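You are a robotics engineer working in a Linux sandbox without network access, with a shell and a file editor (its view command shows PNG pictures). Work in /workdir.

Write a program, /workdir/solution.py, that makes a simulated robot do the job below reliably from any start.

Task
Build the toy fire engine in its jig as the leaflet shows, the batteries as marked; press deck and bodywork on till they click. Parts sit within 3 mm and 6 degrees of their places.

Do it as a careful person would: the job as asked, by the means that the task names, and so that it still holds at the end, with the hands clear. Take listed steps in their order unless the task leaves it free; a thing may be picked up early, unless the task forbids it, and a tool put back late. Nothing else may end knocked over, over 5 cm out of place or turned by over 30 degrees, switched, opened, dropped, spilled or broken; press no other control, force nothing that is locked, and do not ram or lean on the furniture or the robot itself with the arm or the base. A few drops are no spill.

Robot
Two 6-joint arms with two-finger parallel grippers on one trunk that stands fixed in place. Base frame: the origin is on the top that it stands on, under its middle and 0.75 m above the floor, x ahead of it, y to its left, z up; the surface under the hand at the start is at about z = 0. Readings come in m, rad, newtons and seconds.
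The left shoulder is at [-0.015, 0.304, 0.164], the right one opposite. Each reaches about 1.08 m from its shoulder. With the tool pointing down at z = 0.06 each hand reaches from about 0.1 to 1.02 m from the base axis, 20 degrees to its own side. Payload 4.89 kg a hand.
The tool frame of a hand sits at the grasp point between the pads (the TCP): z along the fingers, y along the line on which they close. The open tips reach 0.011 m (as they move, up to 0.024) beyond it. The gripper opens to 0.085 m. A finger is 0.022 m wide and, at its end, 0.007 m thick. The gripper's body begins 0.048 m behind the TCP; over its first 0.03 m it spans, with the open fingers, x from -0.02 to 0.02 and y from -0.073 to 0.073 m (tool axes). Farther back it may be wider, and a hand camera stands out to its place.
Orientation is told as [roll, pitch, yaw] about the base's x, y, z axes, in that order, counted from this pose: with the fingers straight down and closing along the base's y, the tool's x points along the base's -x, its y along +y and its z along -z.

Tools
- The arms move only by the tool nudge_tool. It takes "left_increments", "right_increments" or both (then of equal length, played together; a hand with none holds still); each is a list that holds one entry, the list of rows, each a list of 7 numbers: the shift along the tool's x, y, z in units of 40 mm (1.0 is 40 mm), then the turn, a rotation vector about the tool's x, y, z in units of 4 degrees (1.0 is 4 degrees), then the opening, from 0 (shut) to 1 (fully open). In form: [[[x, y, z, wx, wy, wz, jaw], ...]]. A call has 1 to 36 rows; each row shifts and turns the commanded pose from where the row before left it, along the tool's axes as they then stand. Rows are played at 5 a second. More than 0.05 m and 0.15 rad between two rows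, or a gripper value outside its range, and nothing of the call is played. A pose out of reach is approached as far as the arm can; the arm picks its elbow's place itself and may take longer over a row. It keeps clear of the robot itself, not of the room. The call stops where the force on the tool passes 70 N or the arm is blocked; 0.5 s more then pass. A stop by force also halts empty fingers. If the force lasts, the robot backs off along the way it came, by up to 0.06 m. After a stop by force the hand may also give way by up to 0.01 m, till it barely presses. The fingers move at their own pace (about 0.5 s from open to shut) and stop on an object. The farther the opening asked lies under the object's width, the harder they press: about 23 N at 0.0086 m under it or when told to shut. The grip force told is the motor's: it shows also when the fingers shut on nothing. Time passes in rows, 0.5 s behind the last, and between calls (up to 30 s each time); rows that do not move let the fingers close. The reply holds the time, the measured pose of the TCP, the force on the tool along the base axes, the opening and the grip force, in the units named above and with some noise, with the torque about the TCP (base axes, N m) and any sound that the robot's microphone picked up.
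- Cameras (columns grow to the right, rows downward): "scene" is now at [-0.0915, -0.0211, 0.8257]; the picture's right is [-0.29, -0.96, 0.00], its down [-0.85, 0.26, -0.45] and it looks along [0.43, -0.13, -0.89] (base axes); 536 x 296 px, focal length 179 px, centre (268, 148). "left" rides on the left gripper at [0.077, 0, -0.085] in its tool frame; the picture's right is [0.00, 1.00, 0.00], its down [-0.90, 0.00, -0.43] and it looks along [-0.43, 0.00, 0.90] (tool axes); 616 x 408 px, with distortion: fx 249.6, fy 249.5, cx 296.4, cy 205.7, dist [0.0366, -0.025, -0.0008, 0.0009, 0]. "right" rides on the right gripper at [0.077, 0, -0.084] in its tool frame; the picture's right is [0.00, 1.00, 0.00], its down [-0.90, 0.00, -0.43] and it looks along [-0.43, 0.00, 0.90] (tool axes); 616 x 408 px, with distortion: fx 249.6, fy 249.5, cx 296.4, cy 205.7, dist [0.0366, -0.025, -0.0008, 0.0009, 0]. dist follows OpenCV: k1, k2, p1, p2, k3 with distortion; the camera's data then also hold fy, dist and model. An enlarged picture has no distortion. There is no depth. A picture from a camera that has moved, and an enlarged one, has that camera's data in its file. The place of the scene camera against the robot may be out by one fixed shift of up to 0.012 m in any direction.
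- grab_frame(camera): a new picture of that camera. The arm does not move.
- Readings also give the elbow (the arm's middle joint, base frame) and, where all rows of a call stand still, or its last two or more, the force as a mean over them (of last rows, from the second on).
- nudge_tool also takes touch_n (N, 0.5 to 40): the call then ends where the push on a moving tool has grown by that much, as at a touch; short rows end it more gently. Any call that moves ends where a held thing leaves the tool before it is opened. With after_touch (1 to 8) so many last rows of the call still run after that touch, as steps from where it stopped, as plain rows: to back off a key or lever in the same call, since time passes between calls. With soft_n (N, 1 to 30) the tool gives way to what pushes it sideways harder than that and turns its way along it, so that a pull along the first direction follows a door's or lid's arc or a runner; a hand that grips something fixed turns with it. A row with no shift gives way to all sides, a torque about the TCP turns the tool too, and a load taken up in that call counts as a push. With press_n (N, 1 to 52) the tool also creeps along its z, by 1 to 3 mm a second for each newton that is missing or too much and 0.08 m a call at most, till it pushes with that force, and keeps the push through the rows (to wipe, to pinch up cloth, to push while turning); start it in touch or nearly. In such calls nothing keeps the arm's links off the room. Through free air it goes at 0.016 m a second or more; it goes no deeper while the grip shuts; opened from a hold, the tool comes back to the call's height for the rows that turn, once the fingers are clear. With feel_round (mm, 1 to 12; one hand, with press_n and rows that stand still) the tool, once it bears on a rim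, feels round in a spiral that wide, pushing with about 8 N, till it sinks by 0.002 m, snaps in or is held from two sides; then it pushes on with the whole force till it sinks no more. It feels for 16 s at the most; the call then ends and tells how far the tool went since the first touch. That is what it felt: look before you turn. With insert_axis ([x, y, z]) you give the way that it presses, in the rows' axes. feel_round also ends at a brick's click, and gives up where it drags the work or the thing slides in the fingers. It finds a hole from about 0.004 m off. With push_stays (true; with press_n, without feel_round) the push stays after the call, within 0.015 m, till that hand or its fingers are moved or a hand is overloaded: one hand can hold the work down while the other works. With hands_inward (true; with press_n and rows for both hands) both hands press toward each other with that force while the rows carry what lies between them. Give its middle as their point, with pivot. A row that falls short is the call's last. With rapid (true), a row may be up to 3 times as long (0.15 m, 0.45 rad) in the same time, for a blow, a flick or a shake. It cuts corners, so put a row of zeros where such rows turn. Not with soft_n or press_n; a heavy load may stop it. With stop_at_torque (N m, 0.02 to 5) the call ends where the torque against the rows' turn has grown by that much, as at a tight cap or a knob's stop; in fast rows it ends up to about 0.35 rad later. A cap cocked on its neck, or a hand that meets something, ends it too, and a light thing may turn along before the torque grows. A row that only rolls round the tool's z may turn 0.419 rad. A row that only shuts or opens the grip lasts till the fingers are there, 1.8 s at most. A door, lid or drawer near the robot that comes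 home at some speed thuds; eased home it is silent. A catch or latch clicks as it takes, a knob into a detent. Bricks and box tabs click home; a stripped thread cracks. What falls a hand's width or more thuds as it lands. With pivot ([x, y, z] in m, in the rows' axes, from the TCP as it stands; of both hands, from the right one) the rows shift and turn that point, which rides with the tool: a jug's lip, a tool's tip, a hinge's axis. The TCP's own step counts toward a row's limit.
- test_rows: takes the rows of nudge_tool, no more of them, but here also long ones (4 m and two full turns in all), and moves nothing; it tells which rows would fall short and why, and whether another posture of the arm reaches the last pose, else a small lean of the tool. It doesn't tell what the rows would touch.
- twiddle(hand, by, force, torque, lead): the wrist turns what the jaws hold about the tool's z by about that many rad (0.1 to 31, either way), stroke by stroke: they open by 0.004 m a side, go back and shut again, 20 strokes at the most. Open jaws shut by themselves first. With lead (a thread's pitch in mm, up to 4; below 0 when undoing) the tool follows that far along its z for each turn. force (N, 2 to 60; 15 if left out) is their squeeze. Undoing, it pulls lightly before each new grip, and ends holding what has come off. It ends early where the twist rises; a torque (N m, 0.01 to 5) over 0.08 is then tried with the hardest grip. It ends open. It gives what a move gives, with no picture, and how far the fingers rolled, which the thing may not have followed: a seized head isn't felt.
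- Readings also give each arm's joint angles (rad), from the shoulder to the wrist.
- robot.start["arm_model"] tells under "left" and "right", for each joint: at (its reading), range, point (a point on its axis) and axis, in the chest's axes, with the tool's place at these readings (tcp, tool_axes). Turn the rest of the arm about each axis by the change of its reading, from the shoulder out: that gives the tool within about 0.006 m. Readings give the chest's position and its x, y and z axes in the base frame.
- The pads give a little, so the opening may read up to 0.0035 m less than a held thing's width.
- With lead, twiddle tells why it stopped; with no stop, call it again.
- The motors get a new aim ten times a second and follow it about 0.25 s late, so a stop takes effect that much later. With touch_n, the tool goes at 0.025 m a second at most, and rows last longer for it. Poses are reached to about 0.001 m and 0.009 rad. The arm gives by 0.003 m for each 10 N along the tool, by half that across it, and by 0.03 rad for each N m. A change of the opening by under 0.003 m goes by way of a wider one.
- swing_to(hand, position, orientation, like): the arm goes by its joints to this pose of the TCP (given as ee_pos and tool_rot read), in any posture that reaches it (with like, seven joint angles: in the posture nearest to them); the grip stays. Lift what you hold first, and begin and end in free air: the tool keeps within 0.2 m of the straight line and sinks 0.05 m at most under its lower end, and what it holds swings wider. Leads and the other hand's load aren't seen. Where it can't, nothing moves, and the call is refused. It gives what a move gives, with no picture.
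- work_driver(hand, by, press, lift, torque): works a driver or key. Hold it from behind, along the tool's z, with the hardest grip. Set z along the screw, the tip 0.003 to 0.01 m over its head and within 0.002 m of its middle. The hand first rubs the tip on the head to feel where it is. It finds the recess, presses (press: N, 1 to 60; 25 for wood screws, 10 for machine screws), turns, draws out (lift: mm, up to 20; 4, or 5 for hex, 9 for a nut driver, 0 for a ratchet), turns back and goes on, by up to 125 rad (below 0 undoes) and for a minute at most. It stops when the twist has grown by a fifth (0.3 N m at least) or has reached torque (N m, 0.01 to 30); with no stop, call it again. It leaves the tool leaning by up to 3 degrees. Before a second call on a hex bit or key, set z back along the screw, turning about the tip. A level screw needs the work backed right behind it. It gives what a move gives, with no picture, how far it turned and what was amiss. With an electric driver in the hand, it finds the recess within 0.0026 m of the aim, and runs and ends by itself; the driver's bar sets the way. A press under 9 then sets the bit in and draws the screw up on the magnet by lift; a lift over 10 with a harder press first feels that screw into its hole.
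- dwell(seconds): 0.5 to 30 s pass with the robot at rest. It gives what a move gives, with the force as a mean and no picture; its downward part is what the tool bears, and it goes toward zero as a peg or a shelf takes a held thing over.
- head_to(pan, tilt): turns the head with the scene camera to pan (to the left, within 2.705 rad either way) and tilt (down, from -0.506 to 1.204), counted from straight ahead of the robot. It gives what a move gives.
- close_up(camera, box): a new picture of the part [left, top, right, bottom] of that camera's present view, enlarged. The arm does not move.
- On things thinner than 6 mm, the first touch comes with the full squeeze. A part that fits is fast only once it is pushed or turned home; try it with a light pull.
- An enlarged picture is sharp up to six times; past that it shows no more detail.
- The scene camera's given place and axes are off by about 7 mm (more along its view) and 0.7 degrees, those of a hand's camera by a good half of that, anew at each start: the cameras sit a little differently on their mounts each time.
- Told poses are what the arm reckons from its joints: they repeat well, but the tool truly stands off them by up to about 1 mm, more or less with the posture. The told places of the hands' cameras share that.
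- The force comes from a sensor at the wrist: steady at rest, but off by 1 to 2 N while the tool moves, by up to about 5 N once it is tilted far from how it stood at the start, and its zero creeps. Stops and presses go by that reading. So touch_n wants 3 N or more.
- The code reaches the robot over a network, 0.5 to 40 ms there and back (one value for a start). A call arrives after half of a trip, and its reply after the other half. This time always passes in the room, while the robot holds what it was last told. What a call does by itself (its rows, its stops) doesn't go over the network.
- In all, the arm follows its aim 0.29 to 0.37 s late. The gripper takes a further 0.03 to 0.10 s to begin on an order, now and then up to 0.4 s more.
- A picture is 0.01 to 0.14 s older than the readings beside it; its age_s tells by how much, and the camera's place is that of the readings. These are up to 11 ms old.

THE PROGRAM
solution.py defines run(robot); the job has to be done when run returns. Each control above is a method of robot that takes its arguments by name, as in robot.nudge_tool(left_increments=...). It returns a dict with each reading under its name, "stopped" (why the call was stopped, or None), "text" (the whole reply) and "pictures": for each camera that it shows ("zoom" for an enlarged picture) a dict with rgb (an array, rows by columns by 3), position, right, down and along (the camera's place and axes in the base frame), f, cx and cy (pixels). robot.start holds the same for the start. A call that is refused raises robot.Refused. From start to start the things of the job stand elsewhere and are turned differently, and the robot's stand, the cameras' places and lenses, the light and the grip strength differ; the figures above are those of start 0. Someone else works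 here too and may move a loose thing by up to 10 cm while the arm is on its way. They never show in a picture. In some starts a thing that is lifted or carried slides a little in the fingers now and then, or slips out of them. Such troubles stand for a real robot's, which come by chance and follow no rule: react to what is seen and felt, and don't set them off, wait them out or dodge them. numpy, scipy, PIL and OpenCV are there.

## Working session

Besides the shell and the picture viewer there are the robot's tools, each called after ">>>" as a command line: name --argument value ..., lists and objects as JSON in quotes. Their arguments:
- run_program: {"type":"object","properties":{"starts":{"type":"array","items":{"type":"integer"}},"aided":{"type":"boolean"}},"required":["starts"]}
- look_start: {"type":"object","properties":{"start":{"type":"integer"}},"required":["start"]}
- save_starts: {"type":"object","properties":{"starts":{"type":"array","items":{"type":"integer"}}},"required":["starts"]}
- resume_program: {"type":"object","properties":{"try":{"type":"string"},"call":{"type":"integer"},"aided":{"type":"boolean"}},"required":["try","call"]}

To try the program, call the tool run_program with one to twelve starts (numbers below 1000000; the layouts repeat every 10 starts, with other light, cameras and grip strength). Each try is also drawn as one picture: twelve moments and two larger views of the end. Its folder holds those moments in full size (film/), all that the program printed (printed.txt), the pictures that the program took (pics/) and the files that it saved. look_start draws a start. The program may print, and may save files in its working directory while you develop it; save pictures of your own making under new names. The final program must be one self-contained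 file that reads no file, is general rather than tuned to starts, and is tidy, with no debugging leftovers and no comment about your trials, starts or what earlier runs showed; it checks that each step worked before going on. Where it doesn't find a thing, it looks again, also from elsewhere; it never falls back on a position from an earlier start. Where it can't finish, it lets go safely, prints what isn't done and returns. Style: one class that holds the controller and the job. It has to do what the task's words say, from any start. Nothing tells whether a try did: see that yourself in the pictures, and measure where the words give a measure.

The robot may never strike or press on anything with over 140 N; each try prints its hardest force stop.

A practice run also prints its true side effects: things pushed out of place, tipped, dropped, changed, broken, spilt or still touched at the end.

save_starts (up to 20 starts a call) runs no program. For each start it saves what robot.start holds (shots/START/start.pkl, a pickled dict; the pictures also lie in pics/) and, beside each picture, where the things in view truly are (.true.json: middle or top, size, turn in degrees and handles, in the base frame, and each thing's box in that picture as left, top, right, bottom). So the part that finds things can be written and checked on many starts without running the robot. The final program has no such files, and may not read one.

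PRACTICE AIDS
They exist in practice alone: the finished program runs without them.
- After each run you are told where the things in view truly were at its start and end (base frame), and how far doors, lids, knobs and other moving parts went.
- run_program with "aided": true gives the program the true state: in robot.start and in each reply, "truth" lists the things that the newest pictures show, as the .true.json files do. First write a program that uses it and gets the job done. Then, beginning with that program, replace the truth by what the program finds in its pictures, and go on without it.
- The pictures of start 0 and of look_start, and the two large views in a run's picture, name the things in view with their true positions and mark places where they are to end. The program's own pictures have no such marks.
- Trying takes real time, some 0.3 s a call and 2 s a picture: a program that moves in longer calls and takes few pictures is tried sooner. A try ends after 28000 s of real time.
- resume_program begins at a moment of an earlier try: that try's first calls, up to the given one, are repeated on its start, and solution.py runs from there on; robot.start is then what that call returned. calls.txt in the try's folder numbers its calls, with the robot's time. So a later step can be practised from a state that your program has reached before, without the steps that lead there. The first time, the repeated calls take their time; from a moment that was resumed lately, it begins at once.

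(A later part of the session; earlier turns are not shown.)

View /workdir/dev/scenes.png

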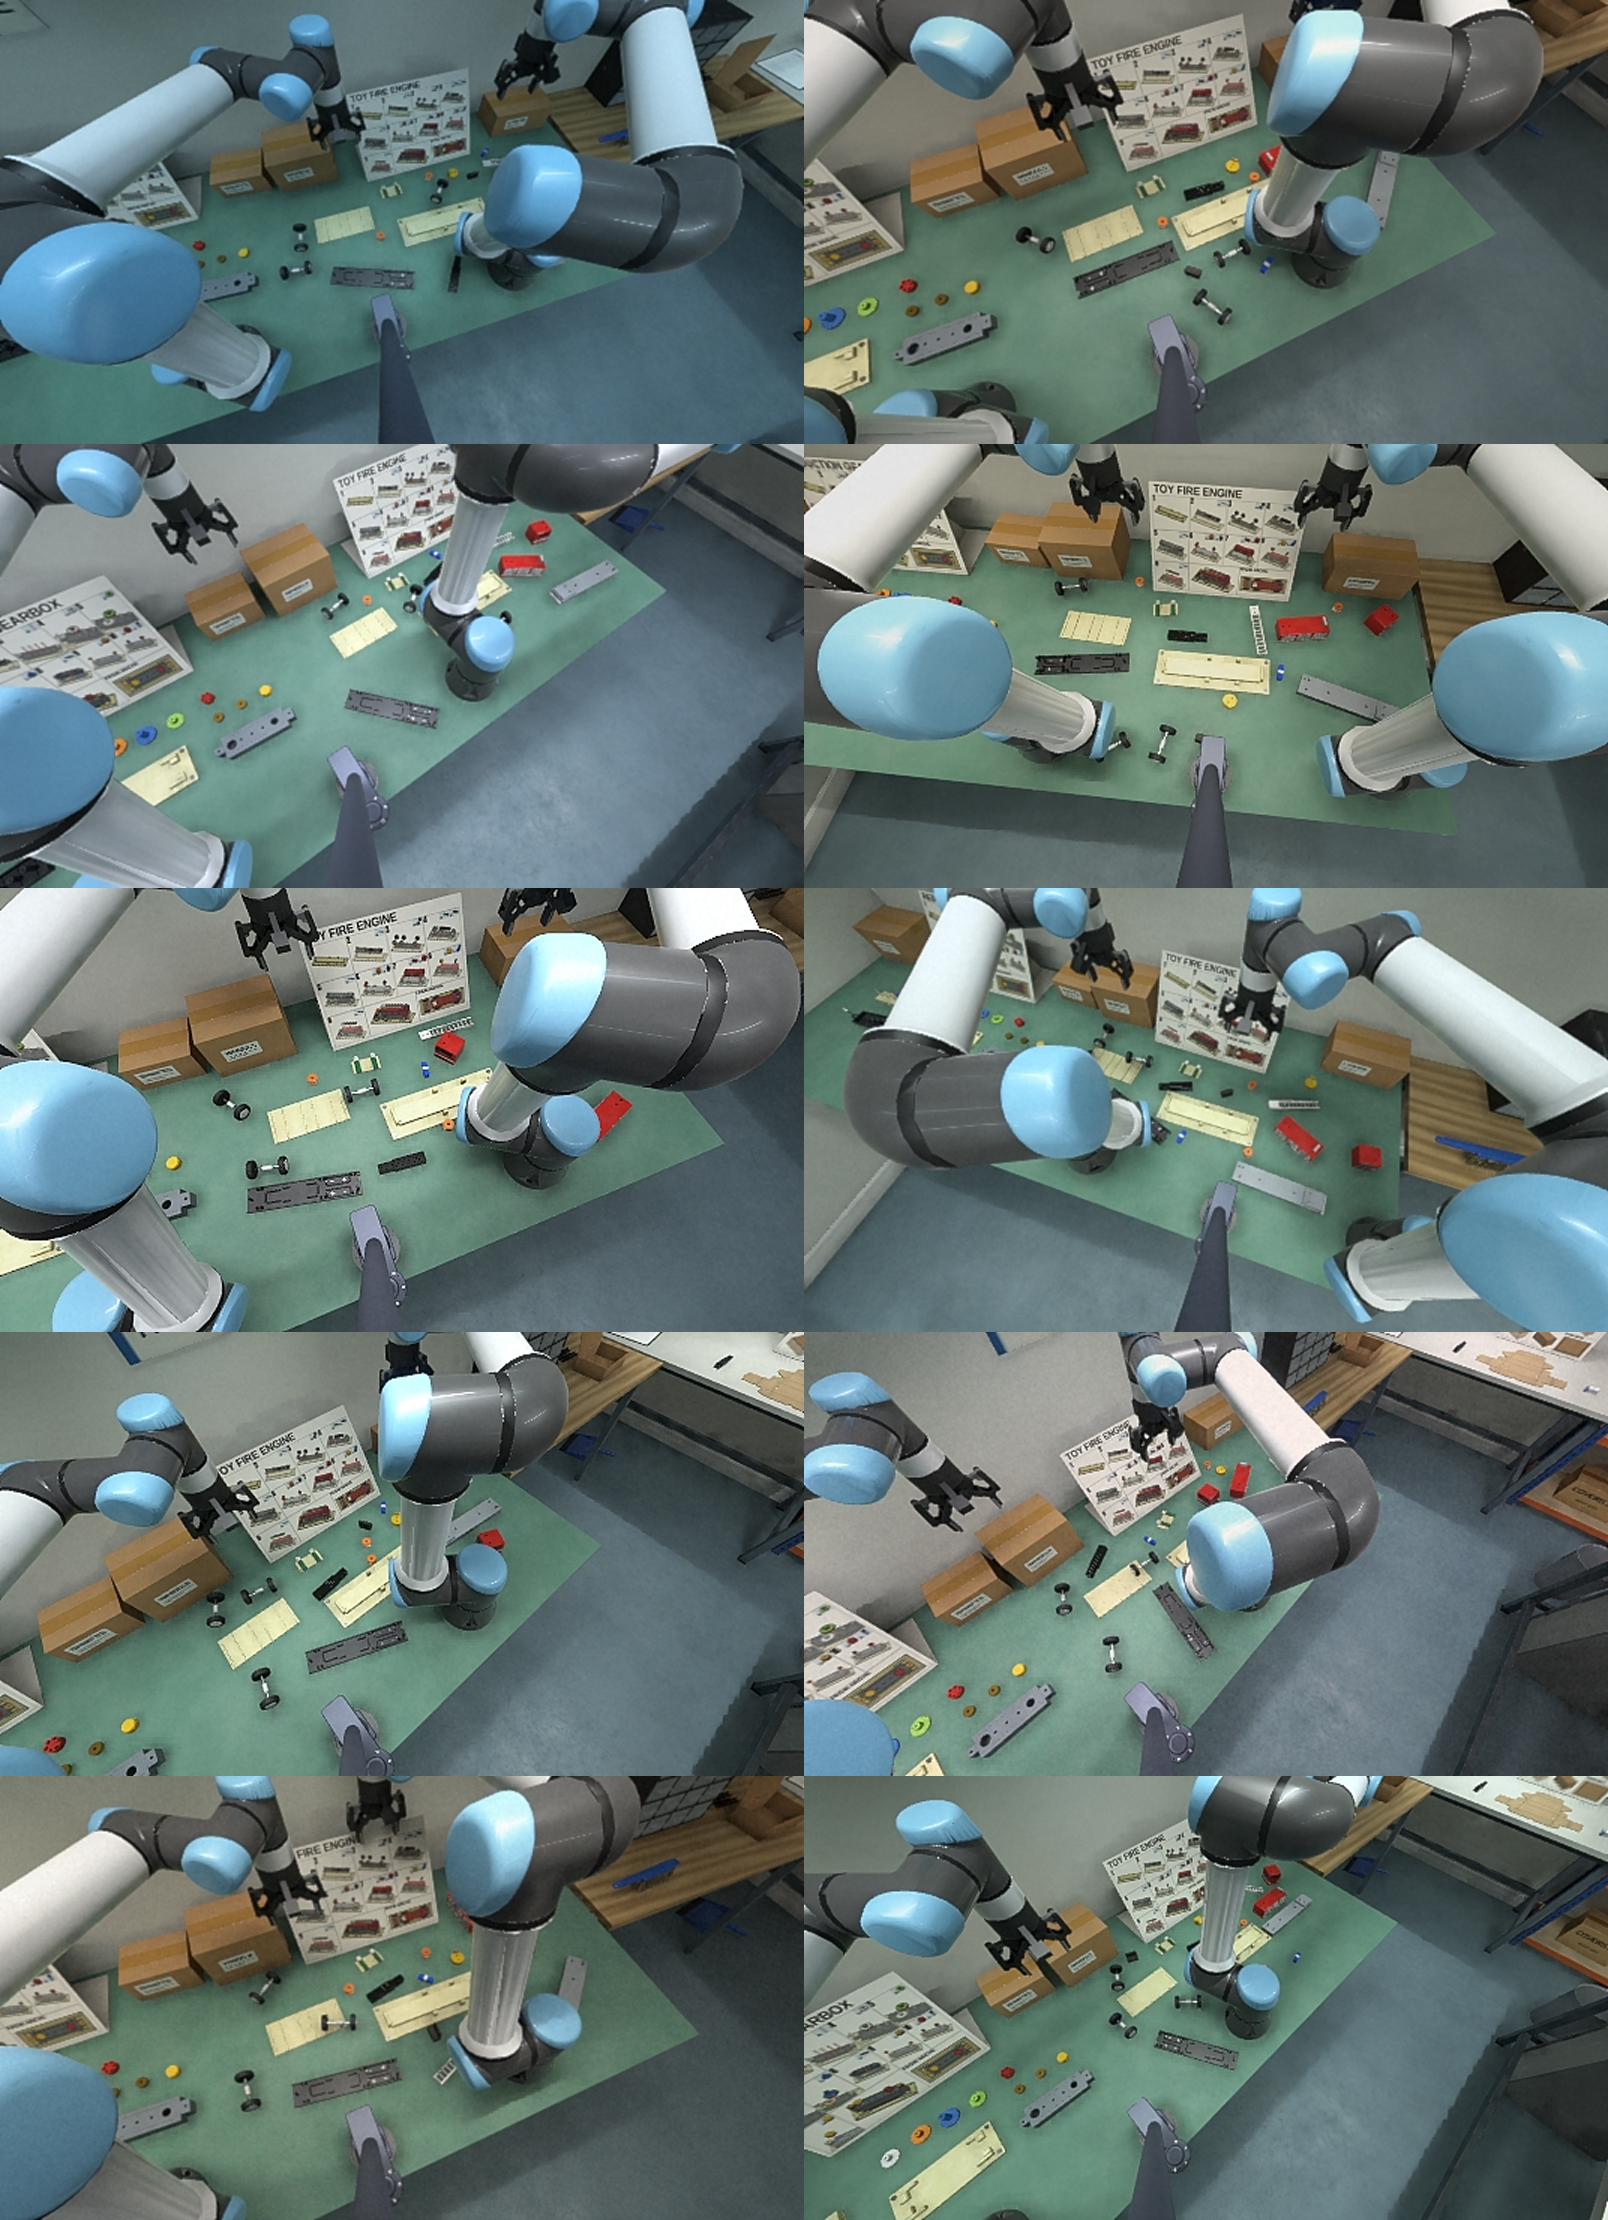

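View /workdir/dev/rights.png

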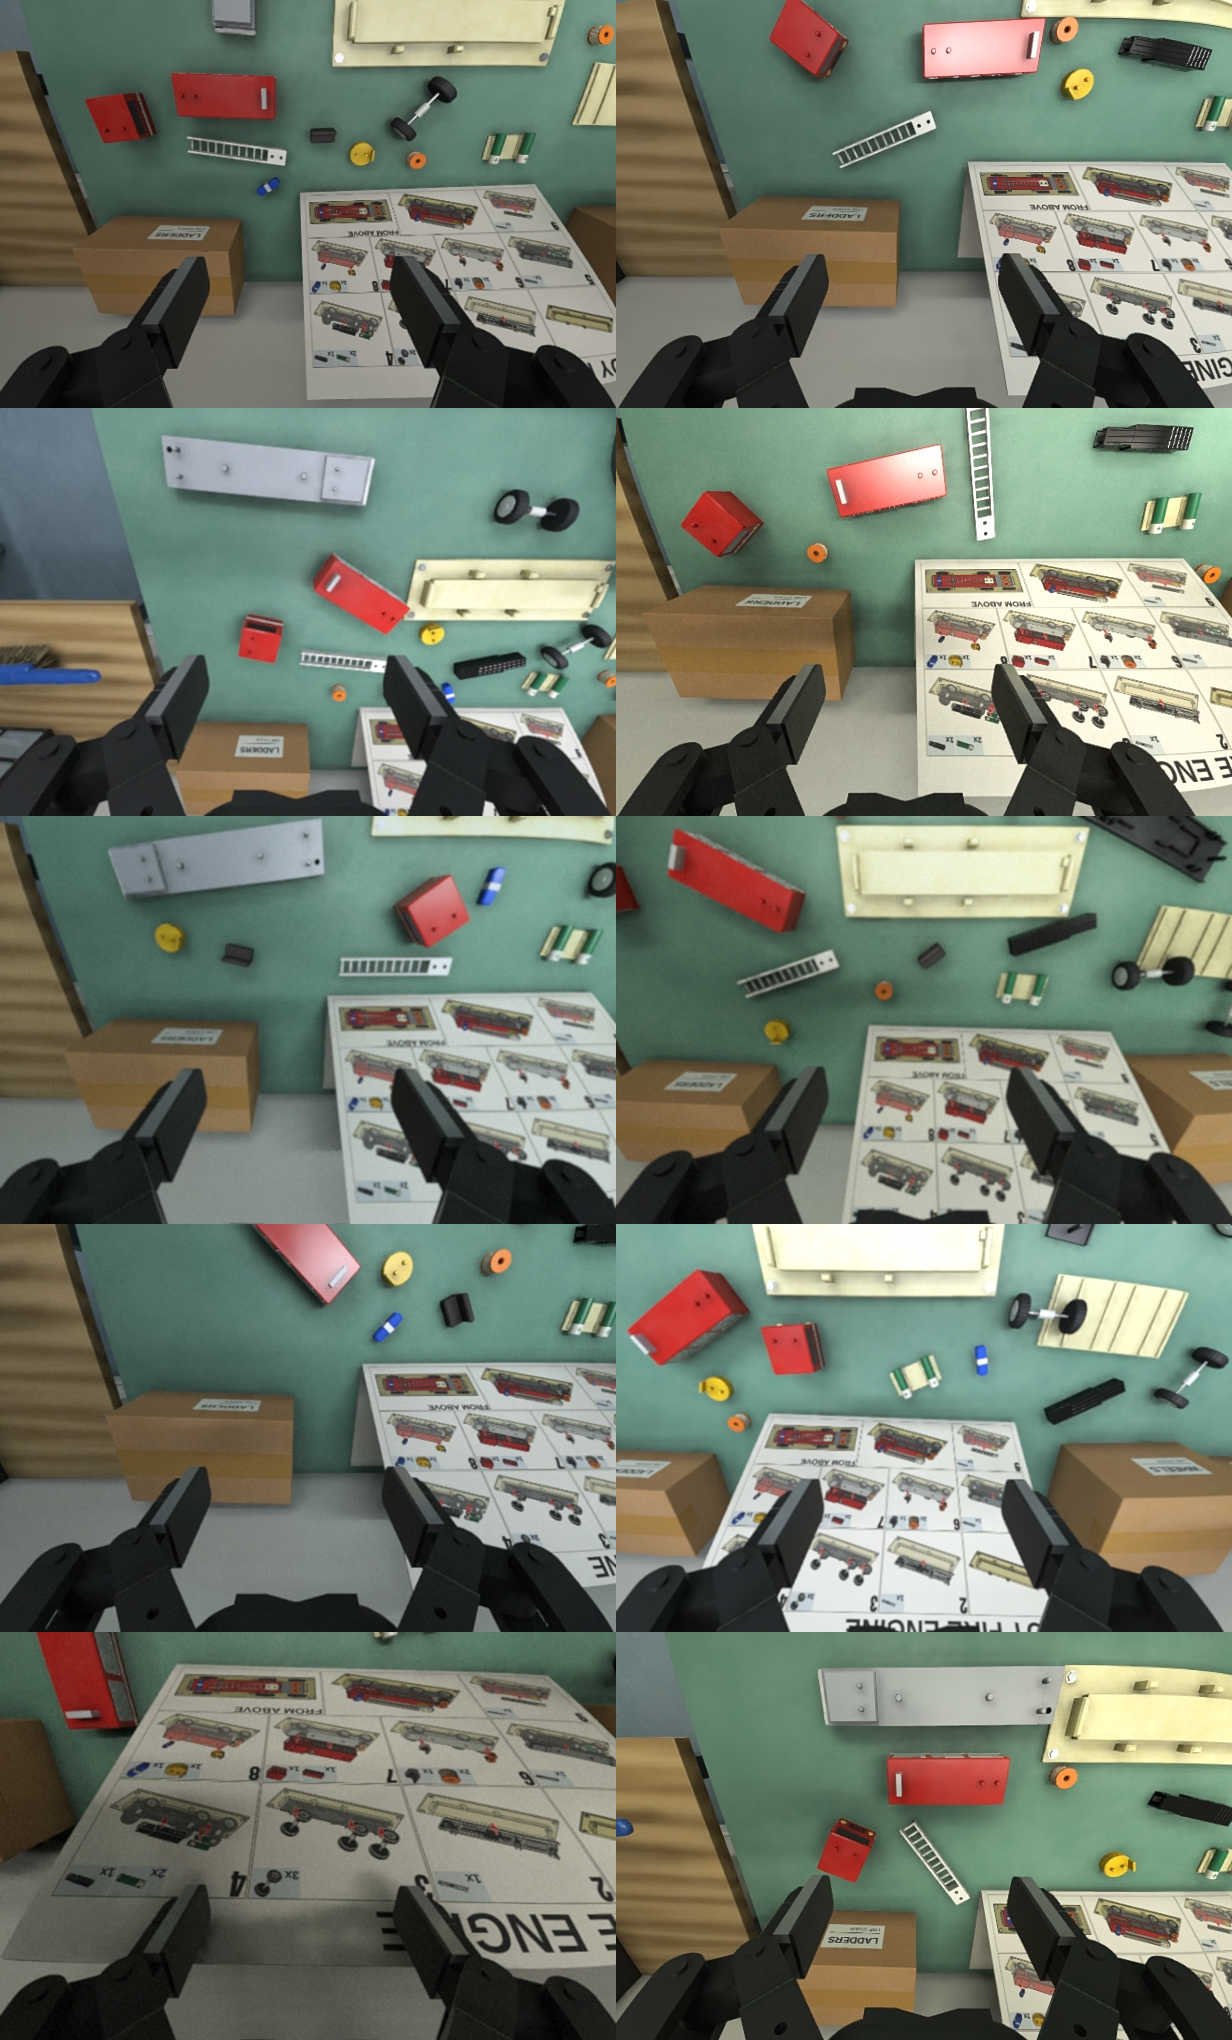

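```bash
cd /workdir; cat > solution.py <<'E'
import os, sys, numpy as np, cv2, pickle
def run(robot):
    print(os.getcwd(), os.listdir('.'), sys.version)
    try: print(os.listdir('/workdir'))
    except Exception as e: print(e)
    print({k:v for k,v in robot.start.items() if k in('truth',)})
    # leaflet
    for i,box in enumerate([[298,150,616,362],[298,165,440,259],[400,165,542,259],[480,165,616,255],[298,250,440,344],[400,250,542,344],[480,250,616,340]]):
        r=robot.close_up(camera='right',box=box)
        z=r['pictures']['zoom']
        print(i,{a:(b if a!='rgb' else b.shape) for a,b in z.items()})
    print(r['text'])
    r=robot.close_up(camera='scene',box=[228,20,336,108])
    print({a:(b if a!='rgb' else b.shape) for a,b in r['pictures']['zoom'].items()})
    r=robot.nudge_tool(right_increments=[[[0,0,-1,0,0,0,1]]])
    print(r['text'], list(r.keys()), list(r.get('pictures',{}).keys()))
    print(dir(robot))
E
```

```text
(no output)
```

>>> run_program --starts '[3]' --aided true

```text
start 3: the program ran to its end; ended at 1 s after 9 calls; force stops 0; side effects: none; picture: runs/003_start3/film.png
truly, at the start (base frame, m): chassis middle [0.262, 0.386, 0.015], turned -82.0 degrees; wheel axle middle [0.509, 0.48, 0.022], turned 18.0 degrees; wheel axle middle [0.041, 0.25, 0.022], turned -146.0 degrees; wheel axle middle [0.061, 0.125, 0.022], turned 77.0 degrees; drive gearbox middle [0.376, 0.102, 0.011], turned -89.0 degrees; penlight battery middle [0.463, 0.204, 0.012], turned 8.0 degrees; penlight battery middle [0.47, 0.158, 0.012], turned 8.0 degrees; bench seat middle [0.085, 0.026, 0.017], turned -8.0 degrees; hose reel middle [0.555, 0.275, 0.01], turned 172.0 degrees; hose reel middle [0.521, -0.338, 0.01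], turned 98.0 degrees; deck middle [0.223, -0.346, 0.018], turned -106.0 degrees; cab middle [0.479, -0.456, 0.029], turned -49.0 degrees; light bar middle [0.29, -0.167, 0.008], turned -95.0 degrees; tank body middle [0.428, -0.225, 0.029], turned -79.0 degrees; turntable middle [0.192, -0.033, 0.012], turned -40.0 degrees; ladder middle [0.42, -0.1, 0.006], turned -169.0 degrees
truly, at the end (base frame, m): chassis middle [0.262, 0.386, 0.015], turned -82.0 degrees; wheel axle middle [0.509, 0.48, 0.022], turned 18.0 degrees; wheel axle middle [0.041, 0.25, 0.022], turned -146.0 degrees; wheel axle middle [0.061, 0.125, 0.022], turned 77.0 degrees; drive gearbox middle [0.376, 0.102, 0.011], turned -89.0 degrees; penlight battery middle [0.463, 0.204, 0.012], turned 8.0 degrees; penlight battery middle [0.47, 0.158, 0.012], turned 8.0 degrees; bench seat middle [0.085, 0.026, 0.017], turned -8.0 degrees; hose reel middle [0.555, 0.275, 0.01], turned 172.0 degrees; hose reel middle [0.521, -0.338, 0.01], turned 98.0 degrees; deck middle [0.223, -0.346, 0.018], turned -106.0 degrees; cab middle [0.479, -0.456, 0.029], turned -49.0 degrees; light bar middle [0.29, -0.167, 0.008], turned -95.0 degrees; tank body middle [0.428, -0.225, 0.029], turned -79.0 degrees; turntable middle [0.192, -0.033, 0.012], turned -40.0 degrees; ladder middle [0.42, -0.1, 0.006], turned -169.0 degrees
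4481, -0.1969,  0.3941]), 'right': array([3.e-04, 1.e+00, 3.e-04]), 'down': array([ 9.019e-01, -5.000e-04,  4.321e-01]), 'along': array([ 4.321e-01,  1.000e-04, -9.019e-01]), 'f': 1089.1, 'cx': -446.5, 'cy': -190.6, 'age_s': 0.11, 'rgb': (411, 616, 3)}
6 {'position': array([ 0.4481, -0.1969,  0.3941]), 'right': array([3.e-04, 1.e+00, 2.e-04]), 'down': array([ 9.019e-01, -5.000e-04,  4.321e-01]), 'along': array([ 4.321e-01,  1.000e-04, -9.019e-01]), 'f': 1043.3, 'cx': -756.2, 'cy': -176.1, 'age_s': 0.116, 'rgb': (411, 616, 3)}
4.18 times; it has an f, cx and cy of its own
{'position': array([-0.0915,  0.0063,  0.8234]), 'right': array([ 0.0915, -0.9958,  0.    ]), 'down': array([-0.9047, -0.0832, -0.4179]), 'along': array([ 0.4162,  0.0383, -0.9085]), 'f': 735.4, 'cx': 220.9, 'cy': 430.5, 'age_s': 0.105, 'rgb': (296, 536, 3)}
t: 1.1
left_ee_pos: [0.4942, 0.2663, 0.3106]
left_tool_rot: [0.0, 0.0, 0.0]
left_force: [0.0, -0.3, 0.5]
left_moment: [0.03, 0.01, 0.0]
left_grip_width: 0.0852
left_grasp_force: 0.1
left_joint angles: [0.045, -0.119, 0.0, 1.775, 1.656, 1.571, 0.045]
left_elbow: [0.0098, 0.4152, 0.5861]
right_ee_pos: [0.5253, -0.197, 0.349]
right_tool_rot: [0.002, -0.002, 0.0]
right_force: [0.1, -0.2, 0.0]
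right_moment: [0.03, 0.01, -0.01]
right_grip_width: 0.0852
right_grasp_force: 0.0
right_joint angles: [0.183, 0.012, 0.0, 1.553, 1.569, 1.569, 0.185]
right_elbow: [0.0641, -0.4119, 0.589]
right joints allow a turn about the tool's z of: [2.793, -3.142]
chest position: [-0.0001, -0.0, 0.164]
chest axes: [[1.0, 0.0, 0.0], [0.0, 1.0, 0.0], [0.0, 0.0, 1.0]]
head pan, tilt: [0.093, 1.14] ['stopped', 'text', 't', 'left_ee_pos', 'left_tool_rot', 'left_force', 'left_moment', 'left_grip_width', 'left_grasp_force', 'left_joint angles', 'left_elbow', 'right_ee_pos', 'right_tool_rot', 'right_force', 'right_moment', 'right_grip_width', 'right_grasp_force', 'right_joint angles', 'right_elbow', "right joints allow a turn about the tool's z of", 'chest position', 'chest axes', 'head pan, tilt', 'truth', 'pictures'] []
['Refused', '__class__', '__delattr__', '__dict__', '__dir__', '__doc__', '__eq__', '__firstlineno__', '__format__', '__ge__', '__getattr__', '__getattribute__', '__getstate__', '__gt__', '__hash__', '__init__', '__init_subclass__', '__le__', '__lt__', '__module__', '__ne__', '__new__', '__reduce__', '__reduce_ex__', '__repr__', '__setattr__', '__sizeof__', '__static_attributes__', '__str__', '__subclasshook__', '__weakref__', '_answer', '_n', 'start']
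```

```bash
cd /workdir; ls -R runs/003_start3; head -c 1500 runs/003_start3/printed.txt; cat runs/003_start3/calls.txt
```

```text
runs/003_start3:
calls.txt
film
film.png
pics
printed.txt
solution.py

runs/003_start3/film:
00_0s.png
01_0s.png
02_0s.png
03_0s.png
04_0s.png
05_0s.png
06_1s.png
07_1s.png
08_1s.png
09_1s.png
10_1s.png
11_1s.png

runs/003_start3/pics:
000_left.json
000_left.png
000_right.json
000_right.png
000_scene.json
000_scene.png
001_zoom.json
001_zoom.png
002_zoom.json
002_zoom.png
003_zoom.json
003_zoom.png
004_zoom.json
004_zoom.png
005_zoom.json
005_zoom.png
006_zoom.json
006_zoom.png
007_zoom.json
007_zoom.png
008_zoom.json
008_zoom.png
/workdir/runs/003_start3 ['.link', 'solution.py', 'printed.txt', 'pics'] 3.13.15 (main, Aug  5 2026, 12:25:43) [GCC 15.3.0]
['shots', 'solution.py', 'dev', 'pics', 'start0', 'runs']
{'truth': [{'name': 'chassis', 'centre': [0.262, 0.386, 0.015], 'size': [0.26, 0.056, 0.03], 'yaw': -82.0, 'tilt': 0, 'foot_top_z': [0.0, 0.03]}, {'name': 'wheel axle', 'centre': [0.509, 0.48, 0.022], 'size': [0.043, 0.086, 0.043], 'yaw': 18.0, 'tilt': 125, 'foot_top_z': [-0.008, 0.052]}, {'name': 'wheel axle', 'centre': [0.041, 0.25, 0.022], 'size': [0.043, 0.086, 0.043], 'yaw': -146.0, 'tilt': 0, 'foot_top_z': [0.0, 0.043]}, {'name': 'wheel axle', 'centre': [0.061, 0.125, 0.022], 'size': [0.043, 0.086, 0.043], 'yaw': 77.0, 'tilt': 0, 'foot_top_z': [0.0, 0.043]}, {'name': 'drive gearbox', 'centre': [0.376, 0.102, 0.011], 'size': [0.114, 0.026, 0.021], 'yaw': -89.0, 'tilt': 0, 'foot_top_z': [0.0, 0.021]}, {'name': 'penlight battery', 'centre': [0.463, 0.204, 0.012], 'size': [0.05, 0.014, 0.014], 'yaw': 8.0, 'tilt': 9, 'foot_top_z': [0.004, 0.02]}, {'name': 'penlight battery', 'centre': [0.47, 0.158, 0.012], 'size': [0.05, 0.014, 0.014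], 'yaw': 8.0, 'tilt': 9, 'foot_top_z': [0.004, 0.02]}, {'name': 'bench seat', 'centre': [0.085, 0.026, 0.017], 'size': [0.022, 0.04, 0.033], 'yaw': -8.0, 'tilt': 0, 'foot_top_z': [0.0, 0.033]}, {'name': 'hose reel', 'centre': [0.555, 0.275, 0.01], 'size': [0.026, 0.026, 0.02], 'yaw': 172.0, 'tilt': 0, 'foot_top_z': [0.0, 0.02]}, {'name': 'hose reel', 'centre': [0.5211 0.0 s close_up
2 0.1 s close_up
3 0.1 s close_up
4 0.1 s close_up
5 0.2 s close_up
6 0.2 s close_up
7 0.2 s close_up
8 0.3 s close_up
9 1.1 s nudge_tool
```

```bash
cd /workdir; python3 -c "
import cv2,numpy as np
L=[cv2.resize(cv2.imread(f'runs/003_start3/pics/00{i}_zoom.png'),(616,410))[::-1,::-1] for i in (7,6,5,4,3,2)]
cv2.imwrite('dev/v.png',np.vstack([np.hstack(L[:3]),np.hstack(L[3:])]))"
```

```text
(no output)
```

View /workdir/dev/v.png

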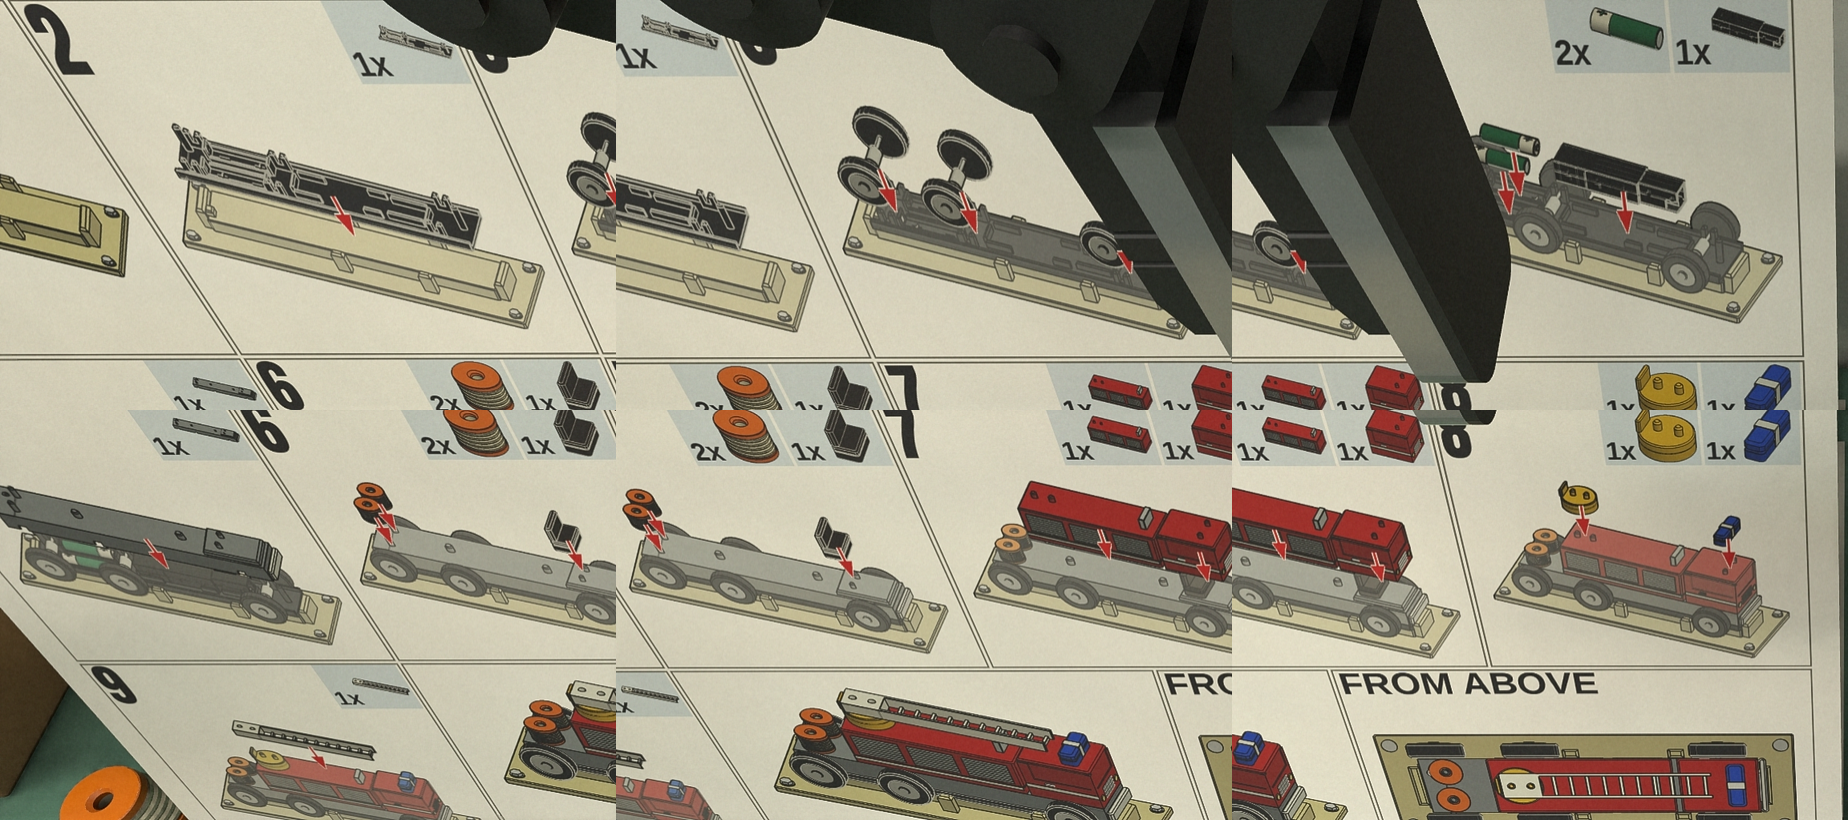

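```bash
cd /workdir; cat > dev/xl.py <<'E'
"""exploration helpers"""
import numpy as np, cv2, pickle, time
from scipy.spatial.transform import Rotation as Rot
R0=np.diag([-1.,1,-1])
def Rz(a): return Rot.from_euler('z',a).as_matrix()
def Ry(a): return Rot.from_euler('y',a).as_matrix()
def Rx(a): return Rot.from_euler('x',a).as_matrix()
CAMP=np.array([0.077,0,-0.085]); TILT=np.arcsin(0.4315)
BASE={'left':np.array([0.06,0.42]),'right':np.array([0.06,-0.42])}
class X:
    def __init__(s,robot):
        s.r=robot; s.last=robot.start; s.jaw={h:s.last[h+'_grip_width']/0.085 for h in BASE}; s.pics=[]
        s.jaw={h:min(1,v) for h,v in s.jaw.items()}
    def pose(s,h):
        return np.array(s.last[h+'_ee_pos']), Rot.from_euler('xyz',s.last[h+'_tool_rot']).as_matrix()@R0
    def call(s,name,**k):
        t=time.time(); r=getattr(s.r,name)(**k); s.dt=time.time()-t
        if 'left_ee_pos' in r: s.last=r
        return r
    def rows(s,h,p,R,step=0.048,astep=0.14,jaw=None,yawdir=True):
        p0,Ra=s.pose(h); p=np.array(p,float)
        jaw=s.jaw[h] if jaw is None else jaw
        # split into yaw + rest
        D=R@Ra.T
        y0=np.arctan2(Ra[0,1]*-1,Ra[1,1]); y1=np.arctan2(-R[0,1],R[1,1])
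        dy=(y1-y0+np.pi)%(2*np.pi)-np.pi
        q=s.last[h+'_joint angles']; b=BASE[h]
        a0=np.arctan2(*(p0[:2]-b)[::-1]); a1=np.arctan2(*(p[:2]-b)[::-1]); da=(a1-a0+np.pi)%(2*np.pi)-np.pi
        r0=np.linalg.norm(p0[:2]-b); r1=np.linalg.norm(p[:2]-b)
        sg=1 if h=='left' else -1
        dq=da+sg*(np.arcsin(min(1,.134/r1))-np.arcsin(min(1,.134/r0)))
        q6=q[6]+(dy-dq)*sg
        if abs(q6)>3.0: dy-=sg*np.sign(q6)*2*np.pi
        rest=Rot.from_matrix((Rz(dy)@Ra).T@R).as_rotvec()
        L=np.linalg.norm(p-p0); polar=L>0.15
        if polar: L=np.hypot(np.hypot(r1-r0,max(r0,r1)*da),p[2]-p0[2])
        n=int(max(1,np.ceil(L/step),np.ceil((abs(dy)+np.linalg.norm(rest))/astep)))
        rows=[]; pp,Rp=p0,Ra
        for i in range(1,n+1):
            u=i/n
            pi=p0+(p-p0)*u
            if polar: a=a0+da*u; pi[:2]=b+(r0+(r1-r0)*u)*np.array([np.cos(a),np.sin(a)])
            Ri=Rz(dy*u)@Ra@Rot.from_rotvec(rest*u).as_matrix()
            rows.append([*(Rp.T@(pi-pp)/0.04),*(Rot.from_matrix(Rp.T@Ri).as_rotvec()/np.radians(4)),jaw]); pp,Rp=pi,Ri
        return [[float(v) for v in r] for r in rows]
    def move(s,h,p,R=None,jaw=None,step=0.048,astep=0.14,verbose=False,**k):
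        if R is None: R=s.pose(h)[1]
        if jaw is not None: s.jaw[h]=jaw
        rows=s.rows(h,p,R,step,astep)
        for i in range(0,len(rows),36):
            r=s.call('nudge_tool',**{h+'_increments':[rows[i:i+36]]},**k)
            if r['stopped']: break
        pe,Re=s.pose(h); e=np.linalg.norm(pe-p); ea=np.linalg.norm(Rot.from_matrix(Re.T@R).as_rotvec())
        if verbose or r['stopped'] or e>0.002 or ea>0.02:
            print('move',h,np.round(p,4),'err',np.round((pe-p)*1000,1),round(ea,4),'rows',len(rows),'t',r['t'],'dt %.1f'%s.dt,'F',r[h+'_force'],r['stopped'],s.extra(r))
        return r
    def extra(s,r):
        return ' | '.join(l for l in r['text'].split('\n') if not l.startswith(('t:','left_','right_','chest','head pan','left joints','right joints')))
    def grip(s,h,w,n=1):
        s.jaw[h]=float(np.clip(w/0.085,0,1))
        r=s.call('nudge_tool',**{h+'_increments':[[[0,0,0,0,0,0,s.jaw[h]]]*n]})
        print('grip',h,w,r[h+'_grip_width'],r[h+'_grasp_force'],r[h+'_force'],r['stopped'],s.extra(r)); return r
    def view(s,h,target,dist,yaw,lean=0.,off=0.):
        """camera looks at target along a direction `lean` from vertical; the target sits `off` rad above the image centre"""
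        R=Rz(yaw)@Ry(TILT-off-lean)@R0
        d=Rz(yaw)@np.array([np.sin(lean),0,-np.cos(lean)])
        c=np.array(target)-d*dist
        return s.move(h,c-R@CAMP,R)
    def frame(s,h,tag=''):
        r=s.call('grab_frame',camera=h); p=dict(r['pictures'][h]); p.update(tag=tag,hand=h,truth=r.get('truth'),tool=s.pose(h) if h!='scene' else None); s.pics.append(p); return p
    def zoom(s,h,box,tag=''):
        r=s.call('close_up',camera=h,box=[float(v) for v in box]); p=dict(r['pictures']['zoom']); p.update(tag=tag,hand=h,truth=r.get('truth'),tool=s.pose(h) if h!='scene' else None); s.pics.append(p); return p
    def zoom_at(s,h,P,z,tag='',frm=None):
        p,R=s.pose(h); c=R.T@(np.array(P)-p)-CAMP
        ax=np.array([[0,1,0],[-np.cos(TILT),0,-np.sin(TILT)],[-np.sin(TILT),0,np.cos(TILT)]]); c=ax@c
        u=296.4+249.6*c[0]/c[2]; v=205.7+249.6*c[1]/c[2]; w=308/z; hh=204/z
        u=np.clip(u,w,616-w); v=np.clip(v,hh,408-hh)
        return s.zoom(h,[u-w,v-hh,u+w,v+hh],tag)
    def save(s,name='pics.pkl'): pickle.dump(s.pics,open(name,'wb'))
E
cat > solution.py <<'E'
import sys; sys.path.insert(0,'/workdir/dev')
from xl import *
def run(robot):
    x=X(robot); t0=time.time()
    x.move('left',[0.35,0.5,0.35],R0,verbose=True)
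    J=np.array([0.285,0.03,0.01])
    for yaw,lean,d in [(0,0,.25),(0,.6,.25),(np.pi/2,.5,.28),(-np.pi/2,.5,.28),(np.pi*0.9,.5,.28)]:
        x.view('right',J,d,yaw,lean,off=0.2)
        print(x.last['right_joint angles'],x.last['t'],time.time()-t0)
        x.frame('right','jig'); x.zoom_at('right',J,1.6,'jig')
    # leaflet
    x.view('right',[0.62,0.0,0.13],0.3,0,0.8,off=0.35)
    x.frame('right','leaf')
    print(time.time()-t0)
    x.move('right',[0.35,-0.3,0.35],R0,verbose=True)
    C=np.array([0.262,0.386,0.01])
    x.view('left',C,.22,0.14,0,off=0.2)
    x.frame('left','chassis'); x.zoom_at('left',C,1.8,'chassis')
    for k in (-1,0,1):
        x.zoom_at('left',C+Rz(np.radians(-82))@[k*0.085,0,0],5,'chassis')
    print(time.time()-t0)
    x.save()
E
```

```text
(no output)
```

>>> run_program --starts '[3]'

```text
start 3: the program ran to its end; ended at 32 s after 25 calls; force stops 0; side effects: none; picture: runs/004_start3/film.png
truly, at the start (base frame, m): chassis middle [0.262, 0.386, 0.015], turned -82.0 degrees; wheel axle middle [0.509, 0.48, 0.022], turned 18.0 degrees; wheel axle middle [0.041, 0.25, 0.022], turned -146.0 degrees; wheel axle middle [0.061, 0.125, 0.022], turned 77.0 degrees; drive gearbox middle [0.376, 0.102, 0.011], turned -89.0 degrees; penlight battery middle [0.463, 0.204, 0.012], turned 8.0 degrees; penlight battery middle [0.47, 0.158, 0.012], turned 8.0 degrees; bench seat middle [0.085, 0.026, 0.017], turned -8.0 degrees; hose reel middle [0.555, 0.275, 0.01], turned 172.0 degrees; hose reel middle [0.521, -0.338, 0.01], turned 98.0 degrees; deck middle [0.223, -0.346, 0.018], turned -106.0 degrees; cab middle [0.479, -0.456, 0.029], turned -49.0 degrees; light bar middle [0.29, -0.167, 0.008], turned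 -95.0 degrees; tank body middle [0.428, -0.225, 0.029], turned -79.0 degrees; turntable middle [0.192, -0.033, 0.012], turned -40.0 degrees; ladder middle [0.42, -0.1, 0.006], turned -169.0 degrees
truly, at the end (base frame, m): chassis middle [0.262, 0.386, 0.015], turned -82.0 degrees; wheel axle middle [0.509, 0.48, 0.022], turned 18.0 degrees; wheel axle middle [0.041, 0.25, 0.022], turned -146.0 degrees; wheel axle middle [0.061, 0.125, 0.022], turned 77.0 degrees; drive gearbox middle [0.376, 0.102, 0.011], turned -89.0 degrees; penlight battery middle [0.463, 0.204, 0.012], turned 8.0 degrees; penlight battery middle [0.47, 0.158, 0.012], turned 8.0 degrees; bench seat middle [0.085, 0.026, 0.017], turned -8.0 degrees; hose reel middle [0.555, 0.275, 0.01], turned 172.0 degrees; hose reel middle [0.521, -0.338, 0.01], turned 98.0 degrees; deck middle [0.223, -0.346, 0.018], turned -106.0 degrees; cab middle [0.479, -0.456, 0.029], turned -49.0 degrees; light bar middle [0.29, -0.167, 0.008], turned -95.0 degrees; tank body middle [0.428, -0.225, 0.029], turned -79.0 degrees; turntable middle [0.192, -0.033, 0.012], turned -40.0 degrees; ladder middle [0.42, -0.1, 0.006], turned -169.0 degrees
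move left [0.35 0.5  0.35] err [-0.4  0.  -0.5] 0.0036 rows 7 t 2.1 dt 3.6 F [0.6, 0.7, 0.5] None 
[0.689, 0.223, 0.0, 1.784, 1.812, 1.419, 0.674] 4.3 6.717390060424805
[1.054, 0.037, 0.0, 2.119, 2.339, 1.878, 1.026] 6.1 12.014558792114258
[0.668, -0.133, 0.0, 2.164, 2.192, 1.367, -0.888] 9.2 19.19086790084839
[0.955, 0.264, 0.0, 1.637, 1.689, 1.719, 2.548] 14.6 29.50653886795044
[0.661, 0.11, 0.0, 1.841, 1.805, 1.358, -2.183] 21.7 43.594284534454346
57.469298124313354
move right [ 0.35 -0.3   0.35] err [-0.3 -0.3 -1.2] 0.0071 rows 8 t 29.6 dt 2.8 F [-0.2, 0.4, 0.3] None 
68.43728137016296
```

```bash
cd /workdir; cat > dev/sheet.py <<'E'
import sys,pickle,cv2,numpy as np
def sheet(ims,cols,name='dev/v.png',gamma=1.0,scale=1.0):
    H=max(i.shape[0] for i in ims);W=max(i.shape[1] for i in ims)
    rows=(len(ims)+cols-1)//cols; out=np.zeros((rows*H,cols*W,3),np.uint8)
    for k,i in enumerate(ims): out[k//cols*H:k//cols*H+i.shape[0],k%cols*W:k%cols*W+i.shape[1]]=i
    out=(255*(out/255.)**gamma).astype(np.uint8)
    if scale!=1: out=cv2.resize(out,None,fx=scale,fy=scale,interpolation=cv2.INTER_AREA if scale<1 else cv2.INTER_CUBIC)
    cv2.imwrite(name,out[:,:,::-1])
if __name__=='__main__':
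    P=pickle.load(open(sys.argv[1]+'/pics.pkl','rb')); idx=eval('['+sys.argv[2]+']')
    sheet([P[i]['rgb'] for i in idx],int(sys.argv[3]),gamma=float(sys.argv[4]) if len(sys.argv)>4 else 1,scale=float(sys.argv[5]) if len(sys.argv)>5 else 1)
E
python3 dev/sheet.py runs/004_start3 1,3,5,10,12,13,14,15,9 3 0.75
```

```text
(no output)
```

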